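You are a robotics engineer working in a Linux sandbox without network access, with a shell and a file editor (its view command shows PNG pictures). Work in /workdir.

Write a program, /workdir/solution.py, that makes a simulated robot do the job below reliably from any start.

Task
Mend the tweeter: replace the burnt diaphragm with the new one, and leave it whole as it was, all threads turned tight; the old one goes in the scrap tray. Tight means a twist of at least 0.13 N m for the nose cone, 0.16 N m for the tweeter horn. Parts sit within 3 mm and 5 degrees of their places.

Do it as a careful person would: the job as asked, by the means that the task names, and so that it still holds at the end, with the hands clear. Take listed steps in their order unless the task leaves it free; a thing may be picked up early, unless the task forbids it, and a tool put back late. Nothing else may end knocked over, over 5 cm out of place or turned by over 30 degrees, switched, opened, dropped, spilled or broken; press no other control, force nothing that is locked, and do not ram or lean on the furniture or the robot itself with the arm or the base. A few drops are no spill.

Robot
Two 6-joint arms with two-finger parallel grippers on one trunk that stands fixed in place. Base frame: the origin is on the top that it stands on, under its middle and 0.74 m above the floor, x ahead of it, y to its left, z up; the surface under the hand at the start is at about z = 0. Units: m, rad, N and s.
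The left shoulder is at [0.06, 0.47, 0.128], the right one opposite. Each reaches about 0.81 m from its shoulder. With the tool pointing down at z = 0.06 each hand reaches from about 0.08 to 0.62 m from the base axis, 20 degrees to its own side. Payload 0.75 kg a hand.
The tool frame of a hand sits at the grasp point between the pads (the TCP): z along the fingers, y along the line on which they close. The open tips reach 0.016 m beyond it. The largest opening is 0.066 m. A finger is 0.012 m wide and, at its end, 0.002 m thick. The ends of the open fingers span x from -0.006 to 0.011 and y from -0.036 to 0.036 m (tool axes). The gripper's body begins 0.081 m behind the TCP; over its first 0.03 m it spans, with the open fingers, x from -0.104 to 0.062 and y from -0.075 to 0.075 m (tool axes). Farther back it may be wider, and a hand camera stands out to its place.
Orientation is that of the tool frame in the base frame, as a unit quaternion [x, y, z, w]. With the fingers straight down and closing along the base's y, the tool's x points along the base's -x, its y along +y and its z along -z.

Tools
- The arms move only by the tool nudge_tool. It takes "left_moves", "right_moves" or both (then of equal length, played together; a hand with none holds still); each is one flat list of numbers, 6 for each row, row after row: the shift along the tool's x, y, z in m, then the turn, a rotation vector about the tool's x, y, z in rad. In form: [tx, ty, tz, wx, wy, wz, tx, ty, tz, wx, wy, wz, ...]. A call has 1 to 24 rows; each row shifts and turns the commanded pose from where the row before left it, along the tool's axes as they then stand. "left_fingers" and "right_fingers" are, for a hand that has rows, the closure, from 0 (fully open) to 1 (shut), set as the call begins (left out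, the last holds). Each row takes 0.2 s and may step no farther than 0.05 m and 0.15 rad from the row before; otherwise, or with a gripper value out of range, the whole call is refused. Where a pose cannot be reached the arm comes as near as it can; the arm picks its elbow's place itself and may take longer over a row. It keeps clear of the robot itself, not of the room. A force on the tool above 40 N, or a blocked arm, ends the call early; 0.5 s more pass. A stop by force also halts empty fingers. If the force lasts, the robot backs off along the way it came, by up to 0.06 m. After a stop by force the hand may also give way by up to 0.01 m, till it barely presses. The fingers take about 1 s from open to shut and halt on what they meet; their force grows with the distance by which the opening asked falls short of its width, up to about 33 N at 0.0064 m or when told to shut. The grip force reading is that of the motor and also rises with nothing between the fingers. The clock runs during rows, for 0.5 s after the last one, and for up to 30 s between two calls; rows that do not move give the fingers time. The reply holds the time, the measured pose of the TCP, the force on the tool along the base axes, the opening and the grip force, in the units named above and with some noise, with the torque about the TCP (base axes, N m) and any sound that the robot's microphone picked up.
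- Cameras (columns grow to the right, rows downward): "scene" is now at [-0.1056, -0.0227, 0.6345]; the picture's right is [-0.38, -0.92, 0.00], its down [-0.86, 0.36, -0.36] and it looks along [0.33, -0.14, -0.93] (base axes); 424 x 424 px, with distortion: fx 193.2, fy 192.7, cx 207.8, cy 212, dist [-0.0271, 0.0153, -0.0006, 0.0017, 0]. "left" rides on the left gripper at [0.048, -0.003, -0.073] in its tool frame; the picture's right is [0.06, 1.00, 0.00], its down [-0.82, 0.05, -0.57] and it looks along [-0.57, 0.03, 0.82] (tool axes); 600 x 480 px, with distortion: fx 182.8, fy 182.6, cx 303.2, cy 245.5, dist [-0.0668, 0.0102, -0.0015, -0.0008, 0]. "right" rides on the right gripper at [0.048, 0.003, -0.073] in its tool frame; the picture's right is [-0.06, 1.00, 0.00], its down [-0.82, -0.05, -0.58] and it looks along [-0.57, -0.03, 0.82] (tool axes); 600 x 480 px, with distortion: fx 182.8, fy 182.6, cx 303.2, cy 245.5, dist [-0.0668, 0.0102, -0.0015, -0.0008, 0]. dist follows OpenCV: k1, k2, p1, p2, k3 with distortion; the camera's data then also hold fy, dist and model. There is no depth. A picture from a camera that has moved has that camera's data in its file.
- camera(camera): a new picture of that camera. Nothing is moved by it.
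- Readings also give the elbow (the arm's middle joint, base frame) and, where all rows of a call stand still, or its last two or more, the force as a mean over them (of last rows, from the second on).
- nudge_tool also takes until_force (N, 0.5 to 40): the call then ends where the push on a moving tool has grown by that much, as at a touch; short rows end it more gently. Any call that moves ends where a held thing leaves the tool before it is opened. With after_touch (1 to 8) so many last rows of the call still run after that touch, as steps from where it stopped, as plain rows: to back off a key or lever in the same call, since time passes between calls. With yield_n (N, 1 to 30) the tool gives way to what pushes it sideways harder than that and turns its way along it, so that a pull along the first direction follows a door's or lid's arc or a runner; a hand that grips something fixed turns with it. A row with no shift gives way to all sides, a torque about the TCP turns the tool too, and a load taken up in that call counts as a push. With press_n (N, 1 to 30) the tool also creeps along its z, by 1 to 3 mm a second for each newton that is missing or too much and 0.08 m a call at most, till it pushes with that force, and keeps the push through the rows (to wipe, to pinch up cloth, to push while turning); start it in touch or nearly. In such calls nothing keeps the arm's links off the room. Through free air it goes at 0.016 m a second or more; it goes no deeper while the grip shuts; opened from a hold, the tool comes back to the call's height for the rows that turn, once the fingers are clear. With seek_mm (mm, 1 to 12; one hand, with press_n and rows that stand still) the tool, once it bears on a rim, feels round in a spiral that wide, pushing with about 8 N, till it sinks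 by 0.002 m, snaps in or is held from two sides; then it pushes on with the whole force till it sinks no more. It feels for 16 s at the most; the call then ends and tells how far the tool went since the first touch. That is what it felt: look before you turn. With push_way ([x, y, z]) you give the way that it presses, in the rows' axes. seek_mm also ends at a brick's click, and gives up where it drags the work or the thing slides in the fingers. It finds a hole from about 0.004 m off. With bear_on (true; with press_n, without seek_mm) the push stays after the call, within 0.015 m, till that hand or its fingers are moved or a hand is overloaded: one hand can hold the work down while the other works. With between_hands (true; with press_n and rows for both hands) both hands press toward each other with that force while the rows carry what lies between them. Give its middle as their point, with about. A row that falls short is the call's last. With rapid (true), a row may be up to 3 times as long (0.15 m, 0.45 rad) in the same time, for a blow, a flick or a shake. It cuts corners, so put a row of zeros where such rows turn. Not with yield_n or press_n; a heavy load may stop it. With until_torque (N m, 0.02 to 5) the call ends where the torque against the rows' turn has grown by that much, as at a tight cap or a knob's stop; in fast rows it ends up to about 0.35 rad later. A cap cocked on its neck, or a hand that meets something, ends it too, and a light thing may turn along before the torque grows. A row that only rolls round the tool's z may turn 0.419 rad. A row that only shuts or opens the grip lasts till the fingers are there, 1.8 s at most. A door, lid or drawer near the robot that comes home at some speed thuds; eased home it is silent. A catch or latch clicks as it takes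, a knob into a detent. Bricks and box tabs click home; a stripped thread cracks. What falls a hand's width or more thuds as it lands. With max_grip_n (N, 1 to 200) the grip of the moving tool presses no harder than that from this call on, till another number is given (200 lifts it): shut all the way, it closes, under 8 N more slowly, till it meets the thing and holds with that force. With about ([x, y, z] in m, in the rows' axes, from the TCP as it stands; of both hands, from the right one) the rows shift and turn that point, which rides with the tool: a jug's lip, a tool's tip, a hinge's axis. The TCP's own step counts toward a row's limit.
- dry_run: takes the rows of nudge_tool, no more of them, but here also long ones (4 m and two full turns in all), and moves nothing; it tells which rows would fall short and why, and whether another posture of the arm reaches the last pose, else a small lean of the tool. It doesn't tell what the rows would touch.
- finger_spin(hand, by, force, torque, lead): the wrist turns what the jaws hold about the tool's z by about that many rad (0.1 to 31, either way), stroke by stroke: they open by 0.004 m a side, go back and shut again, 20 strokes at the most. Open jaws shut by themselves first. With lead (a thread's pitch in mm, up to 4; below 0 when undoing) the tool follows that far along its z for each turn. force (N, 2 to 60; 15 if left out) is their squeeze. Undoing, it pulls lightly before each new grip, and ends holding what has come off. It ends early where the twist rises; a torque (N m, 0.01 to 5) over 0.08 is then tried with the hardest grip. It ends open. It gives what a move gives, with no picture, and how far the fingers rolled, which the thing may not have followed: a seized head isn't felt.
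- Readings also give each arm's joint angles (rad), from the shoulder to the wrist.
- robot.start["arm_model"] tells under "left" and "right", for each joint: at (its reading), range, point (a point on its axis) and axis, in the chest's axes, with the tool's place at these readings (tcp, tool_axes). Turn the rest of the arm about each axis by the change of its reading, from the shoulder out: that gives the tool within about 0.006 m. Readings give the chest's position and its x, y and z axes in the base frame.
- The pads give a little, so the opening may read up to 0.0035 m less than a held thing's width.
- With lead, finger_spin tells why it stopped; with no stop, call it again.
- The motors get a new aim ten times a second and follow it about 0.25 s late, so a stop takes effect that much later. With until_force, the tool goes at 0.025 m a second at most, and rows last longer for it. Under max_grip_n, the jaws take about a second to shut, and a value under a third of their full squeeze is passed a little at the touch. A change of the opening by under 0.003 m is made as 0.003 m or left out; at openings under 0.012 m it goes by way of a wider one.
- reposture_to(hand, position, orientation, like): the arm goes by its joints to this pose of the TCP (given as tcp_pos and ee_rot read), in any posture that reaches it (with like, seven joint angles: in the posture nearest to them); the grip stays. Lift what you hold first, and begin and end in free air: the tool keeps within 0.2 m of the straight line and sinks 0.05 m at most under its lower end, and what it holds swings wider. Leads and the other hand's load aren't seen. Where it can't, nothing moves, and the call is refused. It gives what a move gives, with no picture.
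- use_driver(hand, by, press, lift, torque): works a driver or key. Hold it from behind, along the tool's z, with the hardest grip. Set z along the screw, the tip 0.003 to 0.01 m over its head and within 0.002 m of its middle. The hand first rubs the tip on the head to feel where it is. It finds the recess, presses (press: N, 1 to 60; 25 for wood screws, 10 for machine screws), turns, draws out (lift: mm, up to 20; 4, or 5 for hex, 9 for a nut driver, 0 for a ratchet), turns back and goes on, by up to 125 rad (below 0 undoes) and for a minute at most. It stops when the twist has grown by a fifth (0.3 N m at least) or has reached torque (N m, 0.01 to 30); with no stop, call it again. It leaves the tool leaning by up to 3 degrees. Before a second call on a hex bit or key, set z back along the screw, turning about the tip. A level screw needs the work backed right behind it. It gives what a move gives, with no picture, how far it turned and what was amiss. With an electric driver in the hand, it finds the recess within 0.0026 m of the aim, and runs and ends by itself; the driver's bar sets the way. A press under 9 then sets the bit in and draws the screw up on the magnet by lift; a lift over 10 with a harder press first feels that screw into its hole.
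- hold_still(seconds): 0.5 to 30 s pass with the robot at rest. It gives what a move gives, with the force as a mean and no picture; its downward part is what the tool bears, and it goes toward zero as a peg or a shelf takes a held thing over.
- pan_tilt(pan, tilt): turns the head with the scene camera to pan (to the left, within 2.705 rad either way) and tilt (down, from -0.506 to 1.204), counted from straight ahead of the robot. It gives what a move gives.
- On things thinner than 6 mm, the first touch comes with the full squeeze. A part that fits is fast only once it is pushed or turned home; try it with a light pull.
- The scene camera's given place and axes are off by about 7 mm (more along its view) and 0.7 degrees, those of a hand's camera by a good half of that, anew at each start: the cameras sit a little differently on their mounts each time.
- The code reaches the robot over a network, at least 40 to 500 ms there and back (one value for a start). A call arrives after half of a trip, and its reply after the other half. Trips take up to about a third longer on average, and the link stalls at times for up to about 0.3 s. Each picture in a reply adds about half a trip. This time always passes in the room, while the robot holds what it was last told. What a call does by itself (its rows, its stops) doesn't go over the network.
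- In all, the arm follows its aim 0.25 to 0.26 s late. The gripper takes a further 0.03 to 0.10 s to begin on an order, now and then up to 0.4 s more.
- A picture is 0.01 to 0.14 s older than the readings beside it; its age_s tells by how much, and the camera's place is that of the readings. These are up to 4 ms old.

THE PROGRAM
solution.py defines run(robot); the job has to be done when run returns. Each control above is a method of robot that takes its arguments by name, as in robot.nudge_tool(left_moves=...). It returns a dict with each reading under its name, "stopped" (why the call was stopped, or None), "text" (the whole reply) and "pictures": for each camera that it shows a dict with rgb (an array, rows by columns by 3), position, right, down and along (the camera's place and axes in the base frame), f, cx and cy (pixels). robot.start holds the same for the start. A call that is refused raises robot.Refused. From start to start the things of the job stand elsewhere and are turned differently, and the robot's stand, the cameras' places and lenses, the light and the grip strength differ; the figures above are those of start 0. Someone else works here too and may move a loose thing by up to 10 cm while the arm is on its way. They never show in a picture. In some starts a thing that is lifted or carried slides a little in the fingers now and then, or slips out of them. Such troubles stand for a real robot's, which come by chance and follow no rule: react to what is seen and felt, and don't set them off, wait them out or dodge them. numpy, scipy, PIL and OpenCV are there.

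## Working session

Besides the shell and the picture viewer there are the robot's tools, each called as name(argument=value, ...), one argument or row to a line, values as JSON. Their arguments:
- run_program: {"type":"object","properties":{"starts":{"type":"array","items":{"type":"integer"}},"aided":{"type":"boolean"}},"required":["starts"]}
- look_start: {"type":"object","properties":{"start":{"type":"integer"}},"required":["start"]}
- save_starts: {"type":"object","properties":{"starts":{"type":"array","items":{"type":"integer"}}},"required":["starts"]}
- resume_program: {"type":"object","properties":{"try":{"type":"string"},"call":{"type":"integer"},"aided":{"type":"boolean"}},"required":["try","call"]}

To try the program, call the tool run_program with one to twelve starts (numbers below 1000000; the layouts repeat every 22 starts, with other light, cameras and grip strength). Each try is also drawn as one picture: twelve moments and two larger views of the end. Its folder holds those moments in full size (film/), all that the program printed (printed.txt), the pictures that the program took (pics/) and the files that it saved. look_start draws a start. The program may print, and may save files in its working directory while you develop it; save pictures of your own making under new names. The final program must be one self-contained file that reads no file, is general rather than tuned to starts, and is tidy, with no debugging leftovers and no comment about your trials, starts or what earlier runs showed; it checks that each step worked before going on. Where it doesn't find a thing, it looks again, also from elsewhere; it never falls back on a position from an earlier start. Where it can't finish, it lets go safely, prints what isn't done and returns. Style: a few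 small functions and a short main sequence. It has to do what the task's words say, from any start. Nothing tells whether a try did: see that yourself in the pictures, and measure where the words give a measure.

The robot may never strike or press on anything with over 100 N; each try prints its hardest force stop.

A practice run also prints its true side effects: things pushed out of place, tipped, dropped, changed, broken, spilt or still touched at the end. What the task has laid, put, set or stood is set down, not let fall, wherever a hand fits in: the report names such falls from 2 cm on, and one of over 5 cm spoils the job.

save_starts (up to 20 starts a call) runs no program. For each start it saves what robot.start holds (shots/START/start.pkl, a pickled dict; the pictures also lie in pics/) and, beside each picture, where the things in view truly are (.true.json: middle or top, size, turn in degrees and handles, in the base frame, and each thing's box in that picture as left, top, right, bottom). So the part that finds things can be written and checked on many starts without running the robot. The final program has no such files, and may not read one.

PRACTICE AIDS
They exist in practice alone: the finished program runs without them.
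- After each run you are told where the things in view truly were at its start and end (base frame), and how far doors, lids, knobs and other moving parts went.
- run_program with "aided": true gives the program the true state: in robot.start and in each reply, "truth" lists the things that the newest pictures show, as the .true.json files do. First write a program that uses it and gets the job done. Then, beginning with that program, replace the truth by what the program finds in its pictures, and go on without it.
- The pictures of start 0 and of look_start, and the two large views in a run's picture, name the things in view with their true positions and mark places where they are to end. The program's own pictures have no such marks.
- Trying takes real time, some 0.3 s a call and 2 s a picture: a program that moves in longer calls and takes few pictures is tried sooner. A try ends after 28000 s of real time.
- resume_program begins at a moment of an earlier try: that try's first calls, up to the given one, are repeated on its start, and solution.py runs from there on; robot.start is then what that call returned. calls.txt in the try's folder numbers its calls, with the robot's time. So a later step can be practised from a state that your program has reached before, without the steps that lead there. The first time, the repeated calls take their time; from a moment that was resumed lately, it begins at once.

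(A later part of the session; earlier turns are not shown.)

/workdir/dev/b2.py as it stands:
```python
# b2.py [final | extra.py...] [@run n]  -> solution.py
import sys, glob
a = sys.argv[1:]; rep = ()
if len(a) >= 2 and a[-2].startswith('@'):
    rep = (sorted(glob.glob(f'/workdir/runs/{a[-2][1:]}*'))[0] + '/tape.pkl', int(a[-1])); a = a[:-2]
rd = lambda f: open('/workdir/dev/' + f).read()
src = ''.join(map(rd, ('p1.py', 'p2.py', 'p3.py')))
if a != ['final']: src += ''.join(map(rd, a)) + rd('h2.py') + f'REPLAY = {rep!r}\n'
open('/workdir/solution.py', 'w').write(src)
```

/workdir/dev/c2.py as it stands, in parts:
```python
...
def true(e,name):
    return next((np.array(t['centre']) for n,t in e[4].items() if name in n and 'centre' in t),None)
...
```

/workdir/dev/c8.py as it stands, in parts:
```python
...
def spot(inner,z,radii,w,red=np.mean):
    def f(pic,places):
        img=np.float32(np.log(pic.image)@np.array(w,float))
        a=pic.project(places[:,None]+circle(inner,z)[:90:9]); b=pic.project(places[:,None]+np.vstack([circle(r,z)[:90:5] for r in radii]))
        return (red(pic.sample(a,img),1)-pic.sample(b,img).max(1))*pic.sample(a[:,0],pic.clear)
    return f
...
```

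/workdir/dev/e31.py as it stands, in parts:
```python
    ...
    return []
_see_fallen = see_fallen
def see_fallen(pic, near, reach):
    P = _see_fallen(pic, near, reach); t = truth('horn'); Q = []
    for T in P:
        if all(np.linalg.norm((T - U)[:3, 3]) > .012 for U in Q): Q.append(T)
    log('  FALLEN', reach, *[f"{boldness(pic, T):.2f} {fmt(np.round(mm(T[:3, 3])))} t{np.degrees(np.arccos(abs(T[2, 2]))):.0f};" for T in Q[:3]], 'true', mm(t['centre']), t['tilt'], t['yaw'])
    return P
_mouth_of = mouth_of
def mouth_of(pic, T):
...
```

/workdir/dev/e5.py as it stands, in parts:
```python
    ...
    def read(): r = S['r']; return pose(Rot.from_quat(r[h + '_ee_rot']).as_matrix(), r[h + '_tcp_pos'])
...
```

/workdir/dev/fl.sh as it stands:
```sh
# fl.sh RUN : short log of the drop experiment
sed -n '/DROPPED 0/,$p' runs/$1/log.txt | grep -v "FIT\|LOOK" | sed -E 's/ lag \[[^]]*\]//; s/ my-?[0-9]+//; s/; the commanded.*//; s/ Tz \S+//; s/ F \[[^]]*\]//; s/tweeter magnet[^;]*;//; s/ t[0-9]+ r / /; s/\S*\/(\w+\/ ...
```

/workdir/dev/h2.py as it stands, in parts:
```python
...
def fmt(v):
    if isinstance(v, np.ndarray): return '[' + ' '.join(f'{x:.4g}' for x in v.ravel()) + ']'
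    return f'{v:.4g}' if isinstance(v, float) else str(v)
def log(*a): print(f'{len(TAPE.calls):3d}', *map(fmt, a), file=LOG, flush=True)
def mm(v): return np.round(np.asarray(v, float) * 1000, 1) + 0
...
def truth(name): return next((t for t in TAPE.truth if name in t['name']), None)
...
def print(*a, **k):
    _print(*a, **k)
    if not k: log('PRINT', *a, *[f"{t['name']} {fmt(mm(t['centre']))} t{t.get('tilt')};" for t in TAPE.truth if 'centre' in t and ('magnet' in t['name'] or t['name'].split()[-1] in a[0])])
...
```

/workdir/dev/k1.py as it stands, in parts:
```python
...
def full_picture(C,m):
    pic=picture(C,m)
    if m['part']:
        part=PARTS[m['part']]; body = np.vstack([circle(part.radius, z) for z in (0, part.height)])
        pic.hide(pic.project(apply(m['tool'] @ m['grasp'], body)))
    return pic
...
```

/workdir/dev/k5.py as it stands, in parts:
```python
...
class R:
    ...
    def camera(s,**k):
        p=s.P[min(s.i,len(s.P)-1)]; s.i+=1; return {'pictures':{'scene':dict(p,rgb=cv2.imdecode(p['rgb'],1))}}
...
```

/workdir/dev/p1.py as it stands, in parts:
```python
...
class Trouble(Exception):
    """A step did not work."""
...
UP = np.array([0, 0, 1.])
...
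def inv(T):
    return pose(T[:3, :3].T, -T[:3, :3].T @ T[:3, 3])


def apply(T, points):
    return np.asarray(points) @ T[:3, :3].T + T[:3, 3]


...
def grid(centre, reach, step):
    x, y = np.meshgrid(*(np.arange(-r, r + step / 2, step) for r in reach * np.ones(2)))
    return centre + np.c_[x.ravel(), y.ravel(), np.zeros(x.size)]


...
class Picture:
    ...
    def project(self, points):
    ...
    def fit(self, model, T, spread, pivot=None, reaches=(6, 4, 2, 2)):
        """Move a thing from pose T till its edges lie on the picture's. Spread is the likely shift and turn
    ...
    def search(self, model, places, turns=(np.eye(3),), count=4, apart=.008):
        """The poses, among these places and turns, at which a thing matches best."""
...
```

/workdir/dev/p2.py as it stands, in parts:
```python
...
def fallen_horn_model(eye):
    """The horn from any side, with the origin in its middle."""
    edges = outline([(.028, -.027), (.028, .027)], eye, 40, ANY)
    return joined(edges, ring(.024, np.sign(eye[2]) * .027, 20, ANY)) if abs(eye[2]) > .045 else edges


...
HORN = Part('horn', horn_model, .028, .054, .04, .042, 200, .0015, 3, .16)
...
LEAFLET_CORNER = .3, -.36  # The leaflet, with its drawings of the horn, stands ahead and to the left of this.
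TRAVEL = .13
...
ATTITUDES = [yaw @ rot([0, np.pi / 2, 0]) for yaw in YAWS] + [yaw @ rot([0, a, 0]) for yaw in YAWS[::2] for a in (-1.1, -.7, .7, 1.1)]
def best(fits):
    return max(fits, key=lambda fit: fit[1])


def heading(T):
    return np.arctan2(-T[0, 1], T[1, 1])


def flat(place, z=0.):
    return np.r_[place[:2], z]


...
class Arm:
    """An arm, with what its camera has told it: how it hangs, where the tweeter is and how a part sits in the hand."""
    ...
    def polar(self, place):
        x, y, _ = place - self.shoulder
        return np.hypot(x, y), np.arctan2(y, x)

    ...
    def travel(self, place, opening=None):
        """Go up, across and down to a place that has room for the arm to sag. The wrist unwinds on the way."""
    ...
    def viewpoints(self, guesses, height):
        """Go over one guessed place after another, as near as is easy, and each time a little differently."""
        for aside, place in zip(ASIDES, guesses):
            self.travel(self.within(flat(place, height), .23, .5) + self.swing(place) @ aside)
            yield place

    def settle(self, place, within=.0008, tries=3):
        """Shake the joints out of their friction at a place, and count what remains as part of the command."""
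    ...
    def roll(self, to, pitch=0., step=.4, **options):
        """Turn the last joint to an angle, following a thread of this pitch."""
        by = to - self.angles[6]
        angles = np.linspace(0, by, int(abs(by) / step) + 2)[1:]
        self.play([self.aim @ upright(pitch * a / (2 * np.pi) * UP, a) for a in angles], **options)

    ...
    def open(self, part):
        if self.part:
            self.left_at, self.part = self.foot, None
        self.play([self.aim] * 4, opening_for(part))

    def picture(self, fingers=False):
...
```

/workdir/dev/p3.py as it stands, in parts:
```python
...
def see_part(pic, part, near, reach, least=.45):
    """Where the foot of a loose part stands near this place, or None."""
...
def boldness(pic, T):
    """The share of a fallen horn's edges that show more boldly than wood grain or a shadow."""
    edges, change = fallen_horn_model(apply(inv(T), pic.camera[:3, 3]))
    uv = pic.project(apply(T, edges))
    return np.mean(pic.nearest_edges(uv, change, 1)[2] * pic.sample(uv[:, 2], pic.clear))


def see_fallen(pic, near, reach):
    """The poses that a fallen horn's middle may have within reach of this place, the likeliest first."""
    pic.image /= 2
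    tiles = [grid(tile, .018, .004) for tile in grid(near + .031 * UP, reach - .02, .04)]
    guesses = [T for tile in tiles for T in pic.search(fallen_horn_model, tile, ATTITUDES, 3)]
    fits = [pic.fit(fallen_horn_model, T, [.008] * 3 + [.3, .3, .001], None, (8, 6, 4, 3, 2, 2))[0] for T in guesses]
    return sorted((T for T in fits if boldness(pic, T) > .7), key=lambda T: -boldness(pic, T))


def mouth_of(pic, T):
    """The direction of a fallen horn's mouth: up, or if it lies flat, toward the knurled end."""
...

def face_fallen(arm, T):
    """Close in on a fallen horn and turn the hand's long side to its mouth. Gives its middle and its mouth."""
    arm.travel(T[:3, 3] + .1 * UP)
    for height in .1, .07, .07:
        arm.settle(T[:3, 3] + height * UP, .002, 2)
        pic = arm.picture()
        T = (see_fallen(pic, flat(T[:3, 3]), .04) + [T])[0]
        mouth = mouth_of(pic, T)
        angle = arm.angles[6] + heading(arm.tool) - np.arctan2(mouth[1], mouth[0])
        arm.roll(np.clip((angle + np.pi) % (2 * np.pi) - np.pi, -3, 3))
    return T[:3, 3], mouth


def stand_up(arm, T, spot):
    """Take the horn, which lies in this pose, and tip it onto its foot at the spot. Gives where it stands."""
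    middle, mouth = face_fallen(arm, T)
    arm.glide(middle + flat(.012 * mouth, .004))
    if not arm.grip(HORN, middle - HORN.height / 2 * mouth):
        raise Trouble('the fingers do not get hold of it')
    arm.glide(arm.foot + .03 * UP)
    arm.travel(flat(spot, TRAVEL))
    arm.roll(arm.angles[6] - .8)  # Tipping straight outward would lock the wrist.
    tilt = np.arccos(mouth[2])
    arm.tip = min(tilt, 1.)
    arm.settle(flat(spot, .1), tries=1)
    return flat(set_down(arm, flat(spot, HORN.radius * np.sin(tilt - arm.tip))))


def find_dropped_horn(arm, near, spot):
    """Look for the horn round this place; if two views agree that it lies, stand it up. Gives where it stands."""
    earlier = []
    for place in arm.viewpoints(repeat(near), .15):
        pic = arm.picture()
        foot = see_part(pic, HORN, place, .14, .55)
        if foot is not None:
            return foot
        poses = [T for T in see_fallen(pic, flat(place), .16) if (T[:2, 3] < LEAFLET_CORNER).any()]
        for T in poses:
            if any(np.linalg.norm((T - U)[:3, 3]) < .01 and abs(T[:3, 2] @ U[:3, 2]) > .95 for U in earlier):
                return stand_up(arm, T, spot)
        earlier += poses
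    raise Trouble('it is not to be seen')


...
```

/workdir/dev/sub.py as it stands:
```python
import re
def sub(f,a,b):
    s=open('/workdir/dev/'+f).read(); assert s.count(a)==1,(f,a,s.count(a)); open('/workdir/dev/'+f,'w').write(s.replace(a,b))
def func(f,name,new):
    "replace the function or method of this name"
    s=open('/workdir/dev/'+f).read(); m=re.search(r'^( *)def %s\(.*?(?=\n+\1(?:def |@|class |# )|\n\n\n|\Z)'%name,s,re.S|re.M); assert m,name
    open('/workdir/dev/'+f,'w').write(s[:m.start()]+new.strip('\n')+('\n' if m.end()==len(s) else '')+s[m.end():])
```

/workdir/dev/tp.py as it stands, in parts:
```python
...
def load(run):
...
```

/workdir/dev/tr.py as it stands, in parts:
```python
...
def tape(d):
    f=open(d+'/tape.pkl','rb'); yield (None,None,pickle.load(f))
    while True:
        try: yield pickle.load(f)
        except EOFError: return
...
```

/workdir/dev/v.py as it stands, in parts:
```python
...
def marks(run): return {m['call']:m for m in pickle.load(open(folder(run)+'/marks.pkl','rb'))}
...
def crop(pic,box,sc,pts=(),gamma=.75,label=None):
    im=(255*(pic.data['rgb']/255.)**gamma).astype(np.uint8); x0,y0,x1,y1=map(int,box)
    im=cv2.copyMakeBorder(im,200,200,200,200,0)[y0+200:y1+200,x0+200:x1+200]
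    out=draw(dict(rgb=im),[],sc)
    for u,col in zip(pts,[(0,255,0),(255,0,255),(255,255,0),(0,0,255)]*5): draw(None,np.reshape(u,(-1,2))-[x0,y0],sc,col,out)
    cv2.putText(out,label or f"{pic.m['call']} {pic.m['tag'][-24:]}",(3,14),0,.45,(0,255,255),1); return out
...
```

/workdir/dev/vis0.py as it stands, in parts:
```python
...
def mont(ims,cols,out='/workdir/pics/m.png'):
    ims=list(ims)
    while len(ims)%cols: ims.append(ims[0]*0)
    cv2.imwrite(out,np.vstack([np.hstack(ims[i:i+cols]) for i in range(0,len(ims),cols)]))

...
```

```bash
cd /workdir; for r in 5 7; do echo == $r; bash dev/fl.sh 031_start$r 160 | head -34; done
```

```text
== 5
 61 DROPPED 0 TRUE horn [115 -482 1] y293 t90
 67   FALLEN 0.16 0.85 [318 -457 27] t88; true [318 -458 28] 90 -150
 70   FALLEN 0.16 0.97 [317 -456 26] t89; true [318 -458 28] 90 -150
 74   FALLEN 0.04 0.94 [318 -457 28] t89; true [318 -458 28] 90 -150
 83 stand_up/grip tcp [124.3 -493.3 30.6] tilt [-0.4 0] q6 1.103 w54.1 TRUE horn [115 -481 1] y293 t90  
 96 set_down/open tcp [230.1 -355.8 48.6] tilt [22.4 42.9] q6 -2.449 w66 TRUE horn [218 -389 0] y54 t0  
108 RECOVERED 0 0 TRUE horn [217 -389 18] y54 t1
113 mend/open tcp [81.5 -420.7 149.3] tilt [-23.1 5.5] q6 -2.74 w65.6 TRUE horn [-14 -401 1] y161 t90  NOTE heard: thud
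114 DROPPED 1 TRUE horn [-14 -401 1] y161 t90
121   FALLEN 0.16 0.87 [189 -372 28] t89; true [189 -377 28] 90 78
124   FALLEN 0.16 0.92 [189 -371 27] t89; 0.71 [230 -296 40] t79; true [189 -377 28] 90 78
125 face_fallen/travel tcp [-6.6 -396.4 124.5] tilt [-0.8 -0.8] q6 0.009 w65.6 TRUE horn [-14 -401 1] y161 t90 STOP stopped in row 13 (right hand): the arm was 
125 PRINT Trouble with the horn: stopped in row 13 (right hand): the arm was blocked (upper arm on something outside)
126 let_go/open tcp [-6.5 -396.3 124.6] tilt [-0.8 -0.8] q6 0.009 w65.6 TRUE horn [-14 -401 1] y161 t90  NOTE hardest press of base, trunk or arm so far: 40 N s
127 let_go/travel tcp [-2.7 -393.4 131.5] tilt [0 -0.2] q6 0.009 w65.6 TRUE horn [-14 -401 1] y161 t90  NOTE the right upper arm leant on something, up to 13 N 
128 travel/settle tcp [-3.8 -395.6 130.3] tilt [-0.2 -0.3] q6 0.007 w65.6 TRUE horn [-14 -401 1] y161 t90  NOTE the right upper arm leant on something, up to 29
129 viewpoints/travel tcp [69.4 -412.2 146.6] tilt [-0.5 0.3] q6 -0.01 w65.6 TRUE horn [-14 -401 1] y161 t90  NOTE the right upper arm leant on something, up to
130 travel/settle tcp [70.9 -412.1 150.6] tilt [0.3 0.7] q6 -0.021 w65.6 TRUE horn [-14 -401 1] y161 t90  NOTE hardest press of base, trunk or arm so far: 40 N 
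131   FALLEN 0.16 0.97 [190 -372 29] t88; true [189 -377 28] 90 78
132 viewpoints/travel tcp [73.5 -413 205.9] tilt [-0.9 -0.4] q6 0.003 w65.6 TRUE horn [-14 -401 1] y161 t90  NOTE hardest press of base, trunk or arm so far: 40
133 travel/settle tcp [74.4 -412.8 209.4] tilt [-0.3 -0.1] q6 0.002 w65.6 TRUE horn [-14 -401 1] y161 t90  NOTE hardest press of base, trunk or arm so far: 40 N
134   FALLEN 0.16 0.90 [189 -371 27] t89; 0.73 [232 -291 25] t80; true [189 -377 28] 90 78
135 face_fallen/travel tcp [-3.9 -393.7 125.8] tilt [-0.1 -0.3] q6 0.009 w65.6 TRUE horn [-14 -401 1] y161 t90 STOP stopped in row 13 (right hand): the arm was 
135 PRINT Trouble with the horn: stopped in row 13 (right hand): the arm was blocked (upper arm on something outside)
136 let_go/open tcp [-2.9 -393.5 126.7] tilt [0.1 -0.3] q6 0.009 w65.6 TRUE horn [-14 -401 1] y161 t90  NOTE hardest press of base, trunk or arm so far: 40 N st
137 let_go/travel tcp [1.9 -389.8 134.3] tilt [0.7 0.1] q6 0.009 w65.6 TRUE horn [-14 -401 1] y161 t90  NOTE hardest press of base, trunk or arm so far: 40 N st
138 travel/settle tcp [1.2 -391.9 134.6] tilt [0.7 0.5] q6 0 w65.6 TRUE horn [-14 -401 1] y161 t90  NOTE the right upper arm leant on something, up to 18 N hard
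139 viewpoints/travel tcp [70.6 -412.9 143.3] tilt [-0.8 -0.4] q6 0.003 w65.6 TRUE horn [-14 -401 1] y161 t90  NOTE hardest press of base, trunk or arm so far: 
140 travel/settle tcp [71.7 -413 147.3] tilt [-0.5 -0.1] q6 -0.002 w65.6 TRUE horn [-14 -401 1] y161 t90  NOTE hardest press of base, trunk or arm so far: 40 N 
141   FALLEN 0.16 0.98 [189 -372 28] t89; true [189 -377 28] 90 78
142 viewpoints/travel tcp [74.1 -412.1 207.2] tilt [-0.4 -0.2] q6 -0.002 w65.6 TRUE horn [-14 -401 1] y161 t90  NOTE hardest press of base, trunk or arm so far:
143 travel/settle tcp [73.8 -412.5 210] tilt [-0.2 -0.1] q6 -0.005 w65.6 TRUE horn [-14 -401 1] y161 t90  NOTE hardest press of base, trunk or arm so far: 40 N 
144   FALLEN 0.16 0.92 [189 -371 28] t89; 0.71 [232 -291 27] t79; true [189 -377 28] 90 78
145 face_fallen/travel tcp [-4.7 -395.6 125.5] tilt [-0.2 -0.7] q6 0.009 w65.6 TRUE horn [-14 -401 1] y161 t90  NOTE the right upper arm leant on something, up 
== 7
 58 DROPPED 0 TRUE horn [208 -414 0] y318 t180
 64   FALLEN 0.16 true [360 -543 27] 180 -124
 67   FALLEN 0.16 true [360 -543 27] 180 -124
 70   FALLEN 0.16 0.75 [372 -553 10] t21; true [360 -543 27] 180 -124
 73   FALLEN 0.16 true [360 -543 27] 180 -124
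 76   FALLEN 0.16 0.80 [385 -553 1] t37; 0.72 [363 -544 10] t39; true [360 -543 27] 180 -124
 80   FALLEN 0.04 0.79 [370 -543 20] t33; true [360 -543 27] 180 -124
 89 stand_up/grip tcp [214.6 -411.2 21.4] tilt [-0.6 0.3] q6 2.546 w54.5 TRUE horn [209 -417 0] y317 t180  
103 set_down/open tcp [166.3 -364 30] tilt [29.6 22.6] q6 -2.213 w65.5 TRUE horn [187 -346 0] y156 t180  
119 RECOVERED 0 0 TRUE horn [184 -346 18] y156 t180
125 DROPPED 1 TRUE horn [96 -299 1] y47 t90
131   FALLEN 0.16 0.84 [362 -201 13] t37; 0.84 [246 -430 24] t90; 0.77 [192 -174 8] t68; true [248 -428 28] 90 -35
134   FALLEN 0.16 0.80 [344 -214 1] t64; 0.74 [337 -221 34] t39; 0.73 [383 -211 27] t43; true [248 -428 28] 90 -35
137   FALLEN 0.16 0.84 [341 -217 -3] t47; 0.77 [421 -195 27] t70; 0.76 [416 -186 36] t66; true [248 -428 28] 90 -35
142   FALLEN 0.04 true [248 -428 28] 90 -35
150 stand_up/glide tcp [40.3 -49.2 33.4] tilt [-0.1 0.8] q6 2.534 w65.8 TRUE horn [96 -299 1] y47 t90 STOP stopped in row 18 (right hand): the force on the tool
150 PRINT Trouble with the horn: stopped in row 18 (right hand): the force on the tool passed its limit at 53 N (the readings are from after the stop)
151 let_go/open tcp [40.3 -49.1 33.5] tilt [-0.1 0.8] q6 2.534 w65.8 TRUE horn [96 -299 1] y47 t90  NOTE stops so far: 1, the hardest at 53 N
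152 let_go/travel tcp [40 -51.6 125.7] tilt [-0.3 -0.9] q6 1.897 w65.8 TRUE horn [96 -299 1] y47 t90  NOTE stops so far: 1, the hardest at 53 N
153 travel/settle tcp [40.2 -50.2 127.5] tilt [-0.1 -0.2] q6 1.901 w65.8 TRUE horn [96 -299 1] y47 t90  NOTE stops so far: 1, the hardest at 53 N
154 viewpoints/travel tcp [116.4 -198.1 148.9] tilt [-0.4 0.2] q6 -0.019 w65.8 TRUE horn [96 -299 1] y47 t90  NOTE stops so far: 1, the hardest at 53 N
155 travel/settle tcp [117.6 -197 149.1] tilt [-0.4 0.2] q6 -0.016 w65.8 TRUE horn [96 -299 1] y47 t90  NOTE stops so far: 1, the hardest at 53 N
156   FALLEN 0.16 0.78 [313 -292 18] t84; 0.77 [354 -200 13] t30; 0.75 [345 -216 17] t90; true [248 -428 28] 90 -35
157 viewpoints/travel tcp [118.6 -196.7 207.5] tilt [-0.7 -0.1] q6 -0.016 w65.8 TRUE horn [96 -299 1] y47 t90  NOTE stops so far: 1, the hardest at 53 N
158 travel/settle tcp [120 -197.1 210] tilt [-0.1 0.1] q6 -0.016 w65.8 TRUE horn [96 -299 1] y47 t90  NOTE stops so far: 1, the hardest at 53 N
159   FALLEN 0.16 0.75 [191 -174 9] t56; 0.75 [339 -217 15] t56; 0.74 [308 -293 16] t85; true [248 -428 28] 90 -35
160 face_fallen/travel tcp [40.2 -46.4 129.7] tilt [0.4 -0.6] q6 1.88 w65.8 TRUE horn [96 -299 1] y47 t90  NOTE stops so far: 1, the hardest at 53 N
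161 face_fallen/travel tcp [41.9 -41.9 113.7] tilt [0.8 0.4] q6 1.88 w65.8 TRUE horn [96 -299 1] y47 t90  NOTE stops so far: 1, the hardest at 53 N
162 travel/settle tcp [41.9 -43.4 110.2] tilt [0.6 0] q6 1.878 w65.8 TRUE horn [96 -299 1] y47 t90  NOTE stops so far: 1, the hardest at 53 N
163 face_fallen/settle tcp [37.8 -43.2 107.1] tilt [-0.3 -0.9] q6 1.88 w65.8 TRUE horn [96 -299 1] y47 t90  NOTE stops so far: 1, the hardest at 53 N
164 face_fallen/settle tcp [38.6 -42.6 110.6] tilt [0.4 0.6] q6 1.88 w65.8 TRUE horn [96 -299 1] y47 t90  NOTE stops so far: 1, the hardest at 53 N
165   FALLEN 0.04 true [248 -428 28] 90 -35
166 face_fallen/roll tcp [38.3 -43.6 110.5] tilt [0.1 0.3] q6 -0.578 w65.8 TRUE horn [96 -299 1] y47 t90  NOTE stops so far: 1, the hardest at 53 N
167 face_fallen/settle tcp [39.1 -42.6 79.1] tilt [0 0] q6 -0.588 w65.8 TRUE horn [96 -299 1] y47 t90  NOTE stops so far: 1, the hardest at 53 N
```

```bash
cd /workdir; for r in 13 18; do echo == $r; bash dev/fl.sh 031_start$r 160 | head -34; done
```

```text
== 13
 58 DROPPED 0 TRUE horn [110 -378 1] y115 t90
 64   FALLEN 0.16 0.91 [268 -430 23] t86; true [270 -432 28] 90 33
 67   FALLEN 0.16 0.97 [267 -432 22] t89; true [270 -432 28] 90 33
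 71   FALLEN 0.04 true [270 -432 28] 90 33
 80 stand_up/grip tcp [102.1 -358.6 25.6] tilt [-0.3 0.1] q6 -1.969 w54.7 TRUE horn [111 -378 1] y115 t90  
 93 set_down/open tcp [204.4 -395.1 49.4] tilt [34 33.9] q6 -2.498 w65.8 TRUE horn [176 -416 0] y25 t0  
107 RECOVERED 0 0 TRUE horn [177 -416 20] y25 t0
113 DROPPED 1 TRUE horn [142 -338 0] y9 t0
130 RECOVERED 1 0 TRUE horn [142 -339 20] y9 t1
135 mend/open tcp [55.1 -189.6 149] tilt [12.8 -23.1] q6 2.314 w65.8 TRUE horn [44 -205 5] y14 t90  NOTE heard: thud
136 DROPPED 2 TRUE horn [44 -205 5] y14 t90
142   FALLEN 0.16 1.00 [203 -264 29] t89; 0.83 [346 -197 38] t53; 0.79 [361 -183 32] t32; true [204 -259 32] 90 -68
145   FALLEN 0.16 1.00 [203 -266 28] t88; 0.92 [346 -191 36] t59; 0.89 [358 -183 25] t28; true [204 -259 32] 90 -68
149   FALLEN 0.04 0.77 [205 -264 29] t83; 0.72 [198 -243 30] t73; true [204 -259 32] 90 -68
158 stand_up/grip tcp [27.4 -206.3 27.7] tilt [-0.4 -0.3] q6 -2.576 w52.8 TRUE horn [44 -204 5] y14 t90  
171 set_down/open tcp [206.8 -391.9 49.4] tilt [33.9 34.4] q6 -2.501 w65.8 TRUE horn [165 -420 0] y128 t0  
189 RECOVERED 2 0 TRUE horn [165 -422 21] y128 t1
194 mend/open tcp [120.3 -381.7 147.7] tilt [2.9 -26.7] q6 2.044 w66 TRUE horn [134 -481 1] y88 t90  NOTE heard: thud
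195 DROPPED 3 TRUE horn [134 -481 1] y88 t90
201   FALLEN 0.16 0.93 [291 -536 22] t88; true [294 -535 28] 90 6
204   FALLEN 0.16 0.89 [290 -537 22] t87; 0.72 [281 -540 35] t86; true [294 -535 28] 90 6
208   FALLEN 0.04 1.00 [294 -534 22] t89; true [294 -535 28] 90 6
217 stand_up/grip tcp [133.9 -482.7 23.5] tilt [-0.4 0.3] q6 1.087 w54.2 TRUE horn [132 -482 1] y89 t90  
229 set_down/open tcp [204.6 -394.8 47.9] tilt [35 33.7] q6 -2.525 w65.5 TRUE horn [173 -418 0] y179 t0  
242 RECOVERED 3 0 TRUE horn [173 -419 20] y179 t0
== 18
 59 DROPPED 0 TRUE horn [97 -260 0] y34 t0
 79 RECOVERED 0 0 TRUE horn [96 -259 20] y35 t0
 84 mend/open tcp [122.1 -334 152.4] tilt [-17.9 -2.2] q6 -2.763 w66 TRUE horn [53 -347 1] y163 t90  NOTE heard: thud
 85 DROPPED 1 TRUE horn [53 -347 1] y163 t90
 91   FALLEN 0.16 true [199 -341 28] 90 101
 94   FALLEN 0.16 true [199 -341 28] 90 101
 97   FALLEN 0.16 0.98 [204 -347 27] t90; true [199 -341 28] 90 101
100   FALLEN 0.16 0.90 [206 -348 28] t90; true [199 -341 28] 90 101
104   FALLEN 0.04 0.96 [205 -348 30] t90; true [199 -341 28] 90 101
113 stand_up/grip tcp [39.2 -352.3 31.1] tilt [-0.4 -0.3] q6 -2.546 w53.8 TRUE horn [53 -348 1] y163 t90  
126 set_down/open tcp [223.1 -218.3 48] tilt [6.8 47.8] q6 -2.342 w65.5 TRUE horn [217 -270 0] y56 t0  
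143 RECOVERED 1 0 TRUE horn [215 -268 18] y56 t0
148 mend/open tcp [108.7 -332.2 151.2] tilt [-6.4 22.7] q6 -1.67 w66 TRUE horn [105 -287 0] y130 t0  NOTE heard: thud
149 DROPPED 2 TRUE horn [105 -287 0] y130 t0
168 RECOVERED 2 0 TRUE horn [103 -288 20] y130 t0
169 mend/travel foot [96.8 -293.2 124.7] tilt [-0.5 -0.6] q6 0.061 w0 TRUE horn [111 -318 0] y141 t0 STOP stopped in row 5 (right hand): the held thing left the
```

```bash
cd /workdir/dev; python3 - <<'E'
from sub import *
func('p3.py','see_fallen','''
def see_fallen(arm, pic, near, reach, guesses=()):
    """The pose of a fallen horn's middle near this place and within the arm's reach, or None."""
    pic.image /= 2
    for tile in grid(flat(near, .031), reach - .02, .04):
        if arm.polar(tile)[0] > .16 and (tile[:2] - .02 < LEAFLET_CORNER).any():
            guesses = [*guesses, *pic.search(fallen_horn_model, grid(tile, .018, .004), ATTITUDES, 3)]
    fits = [pic.fit(fallen_horn_model, T, [.008] * 3 + [.3, .3, .001], None, (8, 6, 4, 3, 2, 2))[0] for T in guesses]
    fits = [T for T in fits if T[2, 3] > .017 and arm.polar(T[:3, 3])[0] > .18 and (T[:2, 3] < LEAFLET_CORNER).any()]
    T, share = best([(None, .7)] + [(T, boldness(pic, T)) for T in fits])
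    return T
''')
func('p3.py','face_fallen','''
def face_fallen(arm, T):
    """Close in on a fallen horn, with the hand's long side to its mouth. Gives its middle and its mouth, or None."""
    arm.travel(flat(T[:3, 3], TRAVEL))
    for height in .1, .07, .07:
        arm.settle(T[:3, 3] + height * UP, .002, 2)
        pic = arm.picture()
        T = see_fallen(arm, pic, T[:3, 3], .04, [T])
        if T is None:
            return None
        mouth = mouth_of(pic, T)
        angle = arm.angles[6] + heading(arm.tool) - np.arctan2(mouth[1], mouth[0])
        arm.roll(np.clip((angle + np.pi) % (2 * np.pi) - np.pi, -3, 3))
    return T[:3, 3], mouth
''')
sub('p3.py','''def stand_up(arm, T, spot):
    """Take the horn, which lies in this pose, and tip it onto its foot at the spot. Gives where it stands."""
    middle, mouth = face_fallen(arm, T)
''','''def stand_up(arm, spot, middle, mouth):
    """Take the fallen horn and tip it onto its foot at the spot. Gives where it stands."""
''')
func('p3.py','find_dropped_horn','''
def find_dropped_horn(arm, near, spot):
    """Look for the horn round this place, and stand it up if it lies. Gives where it stands."""
    for place in arm.viewpoints([near, near, spot, near, spot], .15):
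        pic = arm.picture()
        foot = see_part(pic, HORN, place, .14, .55)
        if foot is not None:
            return foot
        T = see_fallen(arm, pic, place, .2)
        fallen = T is not None and face_fallen(arm, T)
        if fallen:
            return stand_up(arm, spot, *fallen)
    raise Trouble('it is not to be seen')
''')
s=open('e31.py').read(); a=s.index('_see_fallen = '); b=s.index('_mouth_of =')
s=s[:a]+'''_see_fallen = see_fallen
def see_fallen(arm, pic, near, reach, *a):
    T = _see_fallen(arm, pic, near, reach, *a); t = truth('horn')
    log('  FALLEN', reach, T is not None and f"{boldness(pic, T):.2f} {fmt(np.round(mm(T[:3, 3])))} t{np.degrees(np.arccos(abs(T[2, 2]))):.0f};", 'true', mm(t['centre']), t['tilt'], t['yaw'])
    return T
'''+s[b:]
s=s.replace("% 9973)","% 9973 + 1)")
open('e31.py','w').write(s)
sub('fl.sh','/DROP|RECOV|PRINT Tr|REFUS|STOP|NOTE|tip_to|','/DROP|RECOV|PRINT Tr|REFUS|STOP|')
E
cat > m4.py <<'E'
from k1 import *
class A:
    shoulder=np.array([.06,-.47,0]); polar=Arm.polar
for run in ('031_start7','031_start13','031_start18','030_start2'):
    M=marks(run); C=tape(run); out=[]
    for k,m in M.items():
        t=[x for x in m['truth'] if 'horn' in x['name']]
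        if not m['tag'].endswith(('find_dropped_horn','find_fallen')) or t[0]['tilt']<45: continue
        if len(out)>=7: break
        t0=time.time(); pic=full_picture(C,m); T=see_fallen(A(),pic,m['tool'][:3,3],.2)
        out.append(f"{k}:"+(f"{boldness(pic,T):.2f} t{np.degrees(np.arccos(abs(T[2,2]))):.0f} {np.round((T[:3,3]-t[0]['centre'])*1000).astype(int)}" if T is not None else 'none'))
    print(run,' | '.join(out),time.time()-t0)
E
time python3 m4.py
```

```text
031_start7 64:none | 67:none | 70:none | 73:none | 76:none | 131:0.84 t90 [-2 -2 -4] | 134:0.70 t53 [-118  241   -3] 9.070775508880615
031_start13 64:0.91 t86 [-2  2 -5] | 67:0.97 t89 [-3  1 -6] | 142:0.71 t65 [-23 -29   8] | 145:1.00 t88 [-1 -7 -4] | 201:0.93 t88 [-3 -1 -6] | 204:0.89 t88 [-4 -2 -5] 10.391204118728638
031_start18 91:none | 94:0.99 t90 [ 4 -7  0] | 97:0.98 t90 [ 5 -6 -1] | 100:0.89 t90 [ 7 -7  0] 9.24595832824707
030_start2 100:none | 103:none | 106:none | 127:none | 130:none | 133:0.72 t83 [-295   17   11] | 136:none 11.545218706130981
real	4m10.626s
user	4m9.019s
sys	0m0.230s
```

```bash
cd /workdir; python3 dev/b2.py e31.py; python3 -c "import ast;ast.parse(open('solution.py').read())"
```

```text
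(no output)
```

run_program(
  starts=[3,7,12,20],
  aided=true,
)

```text
start 3: the program ran to its end; ended at 1164 s after 385 calls; force stops 0; side effects: none; picture: runs/032_start3/film.png
truly, at the start (base frame, m): tweeter magnet middle [0.165, -0.072, 0.037], turned -102.0 degrees; new diaphragm middle [0.174, 0.121, 0.016], turned 0.0 degrees; nose cone middle [0.165, -0.072, 0.082], turned -102.0 degrees; tweeter horn middle [0.165, -0.072, 0.067], turned -102.0 degrees; scrap top [0.202, -0.316, 0.004], turned -97.0 degrees; blue t-shirt middle [0.368, 0.428, 0.044], its own corners (two of the hem, then the upper outer ends) [[0.36, 0.522, 0.003], [0.386, 0.418, 0.002], [0.239, 0.509, 0.012], [0.427, 0.497, 0.001]], the middle of its top edge [0.336, 0.318, 0.005], 12% lying open; scrap tray middle [0.202, -0.316, 0.014], turned -97.0 degrees
truly, at the end (base frame, m): tweeter magnet middle [0.166, -0.073, 0.037], turned -103.0 degrees; new diaphragm middle [0.174, 0.121, 0.016], turned 0.0 degrees; brass bush middle [0.166, -0.073, 0.06], turned -103.0 degrees; nose cone middle [0.166, -0.073, 0.082], turned -103.0 degrees; tweeter horn middle [0.395, -0.407, 0.027], turned 44.0 degrees; burnt diaphragm middle [0.166, -0.073, 0.047], turned -103.0 degrees; scrap top [0.186, -0.336, 0.004], turned -92.0 degrees; blue t-shirt middle [0.368, 0.428, 0.044], its own corners (two of the hem, then the upper outer ends) [[0.36, 0.522, 0.003], [0.386, 0.418, 0.002], [0.239, 0.509, 0.012], [0.427, 0.497, 0.001]], the middle of its top edge [0.336, 0.318, 0.005], 12% lying open; scrap tray middle [0.186, -0.336, 0.014], turned -92.0 degrees; peg board middle [0.115, 0.171, 0.008], turned -94.0 degrees
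Trouble with the horn: it is not to be seen.
Trouble with the horn: it is not to be seen.
Trouble with the horn: it is not to be seen.
Trouble with the horn: it is not to be seen.
Not done: take off the horn, take off the nose cone, take off the bush, scrap the burnt diaphragm, fit the new diaphragm, fit the bush, fit the nose cone, fit the horn.

start 7: the program ran to its end; ended at 126 s after 58 calls; force stops 0; side effects: none; picture: runs/032_start7/film.png
truly, at the start (base frame, m): tweeter magnet middle [0.152, -0.129, 0.037], turned -82.0 degrees; new diaphragm middle [0.104, 0.121, 0.016], turned -163.0 degrees; nose cone middle [0.152, -0.129, 0.082], turned -82.0 degrees; tweeter horn middle [0.152, -0.129, 0.067], turned -82.0 degrees; scrap top [0.115, -0.304, 0.004], turned -94.0 degrees; blue t-shirt middle [0.368, 0.428, 0.044], its own corners (two of the hem, then the upper outer ends) [[0.36, 0.522, 0.003], [0.386, 0.418, 0.002], [0.239, 0.509, 0.012], [0.427, 0.497, 0.001]], the middle of its top edge [0.336, 0.318, 0.005], 12% lying open; tweeter leaflet middle [0.392, -0.12, 0.133], turned -97.0 degrees; scrap tray middle [0.115, -0.304, 0.014], turned -94.0 degrees
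truly, at the end (base frame, m): tweeter magnet middle [0.152, -0.129, 0.037], turned -82.0 degrees; new diaphragm middle [0.104, 0.121, 0.016], turned -163.0 degrees; nose cone middle [0.152, -0.129, 0.082], turned -82.0 degrees; tweeter horn middle [0.152, -0.129, 0.072], turned 133.0 degrees; scrap top [0.115, -0.304, 0.004], turned -94.0 degrees; blue t-shirt middle [0.368, 0.428, 0.044], its own corners (two of the hem, then the upper outer ends) [[0.36, 0.522, 0.003], [0.386, 0.418, 0.002], [0.239, 0.509, 0.012], [0.427, 0.497, 0.001]], the middle of its top edge [0.336, 0.318, 0.005], 12% lying open; scrap tray middle [0.115, -0.304, 0.014], turned -94.0 degrees; tweeter leaflet middle [0.392, -0.12, 0.133], turned -97.0 degrees; peg board middle [0.103, 0.167, 0.008], turned -89.0 degrees
Stopped: it has slipped out of the fingers.
Not done: take off the horn, take off the nose cone, take off the bush, scrap the burnt diaphragm, fit the new diaphragm, fit the bush, fit the nose cone, fit the horn.

start 12: the program ran to its end; ended at 428 s after 180 calls; force stops 1, the hardest at 40 N; side effects: tw scrap was pushed out of place; picture: runs/032_start12/film.png
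truly, at the start (base frame, m): tweeter magnet middle [0.227, -0.036, 0.037], turned -89.0 degrees; new diaphragm middle [0.11, 0.165, 0.016], turned -104.0 degrees; brass bush middle [0.227, -0.036, 0.06], turned -89.0 degrees; nose cone middle [0.227, -0.036, 0.082], turned -89.0 degrees; tweeter horn middle [0.227, -0.036, 0.067], turned -89.0 degrees; burnt diaphragm middle [0.227, -0.036, 0.047], turned -89.0 degrees; scrap top [0.193, -0.241, 0.004], turned -90.0 degrees; tweeter leaflet middle [0.406, 0.006, 0.133], turned -90.0 degrees; scrap tray middle [0.193, -0.241, 0.014], turned -90.0 degrees; peg board middle [0.137, 0.219, 0.008], turned -104.0 degrees
truly, at the end (base frame, m): tweeter magnet middle [0.227, -0.037, 0.037], turned -89.0 degrees; new diaphragm middle [0.11, 0.165, 0.016], turned -104.0 degrees; brass bush middle [0.227, -0.037, 0.06], turned -89.0 degrees; nose cone middle [0.227, -0.037, 0.082], turned -89.0 degrees; tweeter horn middle [0.412, -0.371, 0.042], turned 94.0 degrees; burnt diaphragm middle [0.227, -0.037, 0.047], turned -89.0 degrees; blue t-shirt middle [0.368, 0.478, 0.044], its own corners (two of the hem, then the upper outer ends) [[0.36, 0.572, 0.003], [0.386, 0.468, 0.002], [0.239, 0.559, 0.012], [0.427, 0.547, 0.001]], the middle of its top edge [0.336, 0.368, 0.005], 12% lying open; scrap tray middle [0.45, -0.373, 0.014], turned 147.0 degrees; peg board middle [0.137, 0.219, 0.008], turned -104.0 degrees
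Trouble with the horn: stopped in row 18 (right hand): the force on the tool passed its limit at 40 N (the readings are from after the stop); the commanded pose is now the measured one.
Trouble with the horn: it could not be picked up.
Trouble with the horn: it could not be picked up.
Not done: take off the horn, take off the nose cone, take off the bush, scrap the burnt diaphragm, fit the new diaphragm, fit the bush, fit the nose cone, fit the horn.

start 20: the program ran to its end; ended at 373 s after 115 calls; force stops 0; side effects: none; picture: runs/032_start20/film.png
truly, at the start (base frame, m): tweeter magnet middle [0.164, -0.015, 0.037], turned -37.0 degrees; new diaphragm middle [0.091, 0.226, 0.016], turned 38.0 degrees; nose cone middle [0.164, -0.015, 0.082], turned -37.0 degrees; tweeter horn middle [0.164, -0.015, 0.067], turned -37.0 degrees; scrap top [0.114, -0.241, 0.004], turned -108.0 degrees; tweeter leaflet middle [0.403, 0.026, 0.133], turned -93.0 degrees; peg board middle [0.159, 0.246, 0.008], turned -64.0 degrees; scrap tray middle [0.114, -0.241, 0.014], turned -108.0 degrees
truly, at the end (base frame, m): tweeter magnet middle [0.162, -0.016, 0.037], turned -36.0 degrees; new diaphragm middle [0.091, 0.226, 0.016], turned 38.0 degrees; nose cone middle [0.162, -0.016, 0.082], turned -36.0 degrees; tweeter horn middle [0.315, -0.341, 0.028], turned -131.0 degrees; burnt diaphragm middle [0.162, -0.016, 0.047], turned -36.0 degrees; scrap top [0.114, -0.241, 0.004], turned -108.0 degrees; blue t-shirt middle [0.368, 0.528, 0.044], its own corners (two of the hem, then the upper outer ends) [[0.36, 0.622, 0.003], [0.386, 0.518, 0.002], [0.239, 0.609, 0.012], [0.427, 0.597, 0.001]], the middle of its top edge [0.336,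 0.418, 0.005], 12% lying open; peg board middle [0.159, 0.246, 0.008], turned -64.0 degrees; scrap tray middle [0.114, -0.241, 0.014], turned -108.0 degrees; tweeter leaflet middle [0.403, 0.026, 0.133], turned -93.0 degrees
Trouble with the horn: it is not to be seen.
Trouble with the horn: it is not to be seen.
Trouble with the horn: stopped in row 6 (right hand): the arm was blocked (upper arm on something outside); the commanded pose is now the measured one.
Not done: take off the horn, take off the nose cone, take off the bush, scrap the burnt diaphragm, fit the new diaphragm, fit the bush, fit the nose cone, fit the horn.
```

```bash
cd /workdir; for r in 3 12 20; do echo == $r; bash dev/fl.sh 032_start$r 130 | sed 's/true .*//' | uniq -f1 | head -36; done; tail -n 12 runs/032_start7/log.txt | grep -v "FIT\|LOOK" | cut -c1-260 | head -5
```

```text
== 3
 58 DROPPED 0 TRUE horn [14 -258 5] y20 t90
 64   FALLEN 0.2 0.95 [174 -324 29] t87; 
 68   FALLEN 0.04 1.00 [172 -323 29] t89; 
 77 stand_up/grip tcp [5.4 -258.7 39.3] tilt [-0.6 -0.4] q6 -2.41 w55.4 TRUE horn [14 -259 5] y20 t90  
 93 set_down/open tcp [251.2 -344.2 45.8] tilt [28.9 38.8] q6 -2.588 w65.9 TRUE horn [217 -338 0] y254 t0  
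106 RECOVERED 0 0 TRUE horn [217 -339 19] y254 t0
112 DROPPED 1 TRUE horn [193 -518 0] y59 t180
118   FALLEN 0.2 False 
130 PRINT Trouble with the horn: it is not to be seen.  tweeter horn [359 -591 27] t180;
136   FALLEN 0.2 False 
164 RECOVERED 1 1 TRUE horn [191 -517 19] y59 t180
171 DROPPED 2 TRUE horn [21 -163 1] y137 t90
177   FALLEN 0.2 False 
188   FALLEN 0.2 0.75 [295 -154 66] t60; 
193   FALLEN 0.04 False 
197   FALLEN 0.2 False 
197 PRINT Trouble with the horn: it is not to be seen.  tweeter horn [187 -236 28] t90;
204   FALLEN 0.2 0.72 [177 -230 25] t89; 
208   FALLEN 0.04 0.86 [177 -229 25] t89; 
217 stand_up/grip tcp [16.7 -151.3 28.1] tilt [-0.4 -0.2] q6 -1.107 w54.7 TRUE horn [20 -163 1] y137 t90  
232 set_down/open tcp [254.8 -339.5 41.6] tilt [28.9 38.8] q6 -2.602 w65.7 TRUE horn [228 -345 0] y357 t0  
246 RECOVERED 2 1 TRUE horn [227 -346 19] y356 t0
252 DROPPED 3 TRUE horn [83 -156 1] y75 t90
258   FALLEN 0.2 0.86 [244 -219 21] t88; 
263   FALLEN 0.04 False 
266   FALLEN 0.2 0.78 [242 -220 20] t89; 
270   FALLEN 0.04 False 
273   FALLEN 0.2 False 
276   FALLEN 0.2 0.82 [241 -219 20] t89; 
281   FALLEN 0.04 False 
284   FALLEN 0.2 False 
284 PRINT Trouble with the horn: it is not to be seen.  tweeter horn [249 -229 28] t90;
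290   FALLEN 0.2 0.82 [243 -219 21] t89; 
295   FALLEN 0.04 False 
298   FALLEN 0.2 0.84 [241 -219 20] t90; 
302   FALLEN 0.04 False 
== 12
 59 DROPPED 0 TRUE horn [-39 -233 5] y355 t90
 65   FALLEN 0.2 0.96 [194 -273 33] t90; 
 69   FALLEN 0.04 1.00 [193 -273 34] t89; 
 77 stand_up/glide tcp [-47.4 -232.8 44.3] tilt [0.2 -0.3] q6 -1.993 w65.9 TRUE horn [-39 -234 5] y355 t90 STOP stopped in row 18 
 77 PRINT Trouble with the horn: stopped in row 18 (right hand): the force on the tool passed its limit at 40 N (the readings are 
 83   FALLEN 0.2 0.94 [193 -274 33] t90; 
 87   FALLEN 0.04 1.00 [193 -274 33] t90; 
 96 stand_up/grip tcp [-50 -236 31.9] tilt [-0.4 -0.8] q6 -2 w54.8 TRUE horn [-40 -235 7] y354 t90  NOTE stops so far: 1, the hard
106 set_down/open tcp [174.2 -324.8 55.2] tilt [23.2 41.7] q6 -2.405 w65.9 TRUE horn [190 -332 5] y241 t90  NOTE stops so far: 1, 
123 PRINT Trouble with the horn: it could not be picked up.  tweeter horn [417 -369 31] t90;
129   FALLEN 0.2 0.95 [420 -368 30] t84; 
133   FALLEN 0.04 0.95 [419 -370 32] t89; 
142 stand_up/grip tcp [196.3 -320.1 45.1] tilt [0.7 0] q6 -0.74 w55.1 TRUE horn [192 -329 5] y239 t90  NOTE stops so far: 1, the h
157 set_down/open tcp [173 -329.3 50.3] tilt [23.3 41.8] q6 -2.449 w65.9 TRUE horn [185 -334 15] y183 t34  NOTE stops so far: 1, t
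174 PRINT Trouble with the horn: it could not be picked up.  tweeter horn [412 -371 42] t34;
== 20
 61 DROPPED 0 TRUE horn [153 -325 1] y265 t90
 67   FALLEN 0.2 False 
 79 PRINT Trouble with the horn: it is not to be seen.  tweeter horn [315 -341 28] t90;
 85   FALLEN 0.2 False 
 97 PRINT Trouble with the horn: it is not to be seen.  tweeter horn [315 -341 28] t90;
103   FALLEN 0.2 False 
106   FALLEN 0.2 0.70 [130 -277 66] t73; 
109 face_fallen/settle tcp [-25.5 -258.3 156.8] tilt [-0.5 -1.5] q6 -0.096 w65.8 TRUE horn [153 -325 1] y265 t90 STOP stopped in r
109 PRINT Trouble with the horn: stopped in row 6 (right hand): the arm was blocked (upper arm on something outside)
 49 mend/take_off/glide t99 r foot [-2.4 -0.4 75.1] lag [-2.2 -2.5 -7] tilt [-0.4 -0.2] q6 -2.831 F [-0.7 -0.3 -6] Tz -0.06 w 55.4 32.9 TRUE horn [-2 0 76] y223 t0 my-82  
 50 mend/take_off/glide t102 r foot [0 -0.3 90.2] lag [0 0 0] tilt [0.2 0.2] q6 -2.834 F [1 1.6 0.6] Tz -0.03 w 0 25.9 TRUE horn [0 0 45] y215 t0 my-82 STOP stopped in row 5 (right hand): the held thing left the tool; the commanded pose is now the measured one
 50 PRINT Stopped: it has slipped out of the fingers. tweeter magnet [152 -129 37] t0;
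 50 PRINT Not done: take off the horn, take off the nose cone, take off the bush, scrap the burnt diaphragm, fit the new diaphragm, fit the bush, fit the nose cone, fit the horn. tweeter magnet [152 -129 37] t0; new diaphragm [104 121 16] t0; nose cone [152 -1
 51 rest/travel t103 l tcp [299 423.6 258.2] lag [-1 0.6 -1.8] tilt [-0.2 0.1] q6 -0.002 F [-3.3 0.5 -3.8] Tz -0.02 w 66 0.1   
```

```bash
cd /workdir; python3 - <<'E'
import glob,json,numpy as np
out=[]
for f in sorted(glob.glob('shots/*/pics/*scene*.true.json')+glob.glob('shots/*/*scene*.true.json')):
    j=json.load(open(f)); j=j if isinstance(j,list) else j.get('things',j)
    d={t['name']:t for t in j}
    if 'tweeter leaflet' in d: out.append(round(d['tweeter leaflet']['centre'][1]-d['tweeter magnet']['centre'][1],3))
print(sorted(out))
E
cd dev; cat > m5.py <<'E'
from k1 import *
run='032_start3'; M=marks(run); C=tape(run); ims=[]
for k in 177,180,263,295:
    m=M[k]; pic=full_picture(C,m); t=[x for x in m['truth'] if 'horn' in x['name']][0]; near=np.array(t['centre'])
    pic.image/=2
    G=pic.search(fallen_horn_model,grid(near,.016,.002),ATTITUDES[:18],6,.004)
    F=[pic.fit(fallen_horn_model,T,[.008]*3+[.3,.3,.001],None,(8,6,4,3,2,2))[0] for T in G]
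    T=max(F,key=lambda T:boldness(pic,T))
    uv=pic.project(apply(T,fallen_horn_model(apply(inv(T),pic.camera[:3,3]))[0][:,2]))
    ims.append(crop(pic,(150,60,450,340),1,[uv],label=f"{k} {boldness(pic,T):.2f} {np.round(T[:3,3]*1000)}"))
mont(ims,4)
E
python3 m5.py
```

```text
[-0.078, -0.051, -0.032, -0.015, 0.004, 0.008, 0.009, 0.012, 0.012, 0.019, 0.029, 0.03, 0.036, 0.041, 0.042, 0.048, 0.049, 0.055, 0.09, 0.099, 0.101, 0.106]
```

View /workdir/pics/m.png

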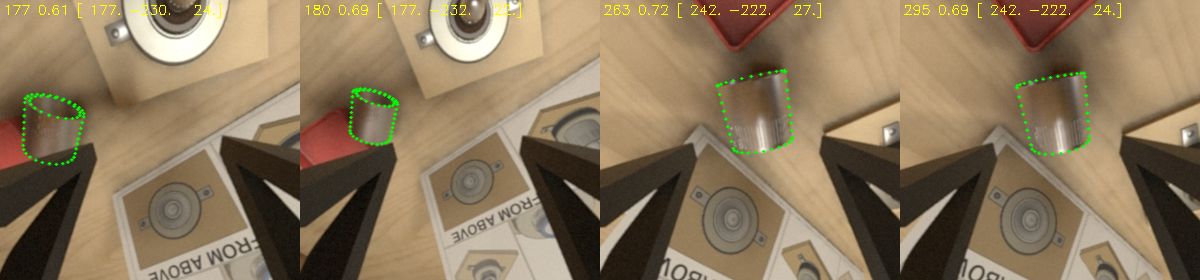

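```bash
cd /workdir/dev; python3 - <<'E'
from sub import *
func('p3.py','see_fallen','''
def may_lie_at(arm, place):
    """Whether a place is on the table, not too near the arm's base, and off the leaflet, which has drawings of the horn."""
    x, y, z = place
    return .014 < z < .055 and arm.polar(place)[0] > .18 and (x < .3 or y < arm.tweeter[1, 3] - .3)


def see_fallen(arm, pic, near, reach, guesses=()):
    """The pose of a fallen horn's middle near this place, or None."""
    pic.image /= 2
    for tile in grid(flat(near, .031), reach - .02, .04):
        guesses = [*guesses, *pic.search(fallen_horn_model, grid(tile, .018, .004), ATTITUDES, 3)]
    fits = [pic.fit(fallen_horn_model, T, [.008] * 3 + [.3, .3, .001], None, (8, 6, 4, 3, 2, 2))[0] for T in guesses]
    return best([(None, .64)] + [(T, boldness(pic, T)) for T in fits if may_lie_at(arm, T[:3, 3])])[0]
''')
s=open('p2.py').read(); import re; s=re.sub(r"LEAFLET_CORNER.*\n","",s); open('p2.py','w').write(s)
E
cd ..; python3 dev/b2.py; python3 -c "import ast;ast.parse(open('solution.py').read())"
```

```text
(no output)
```

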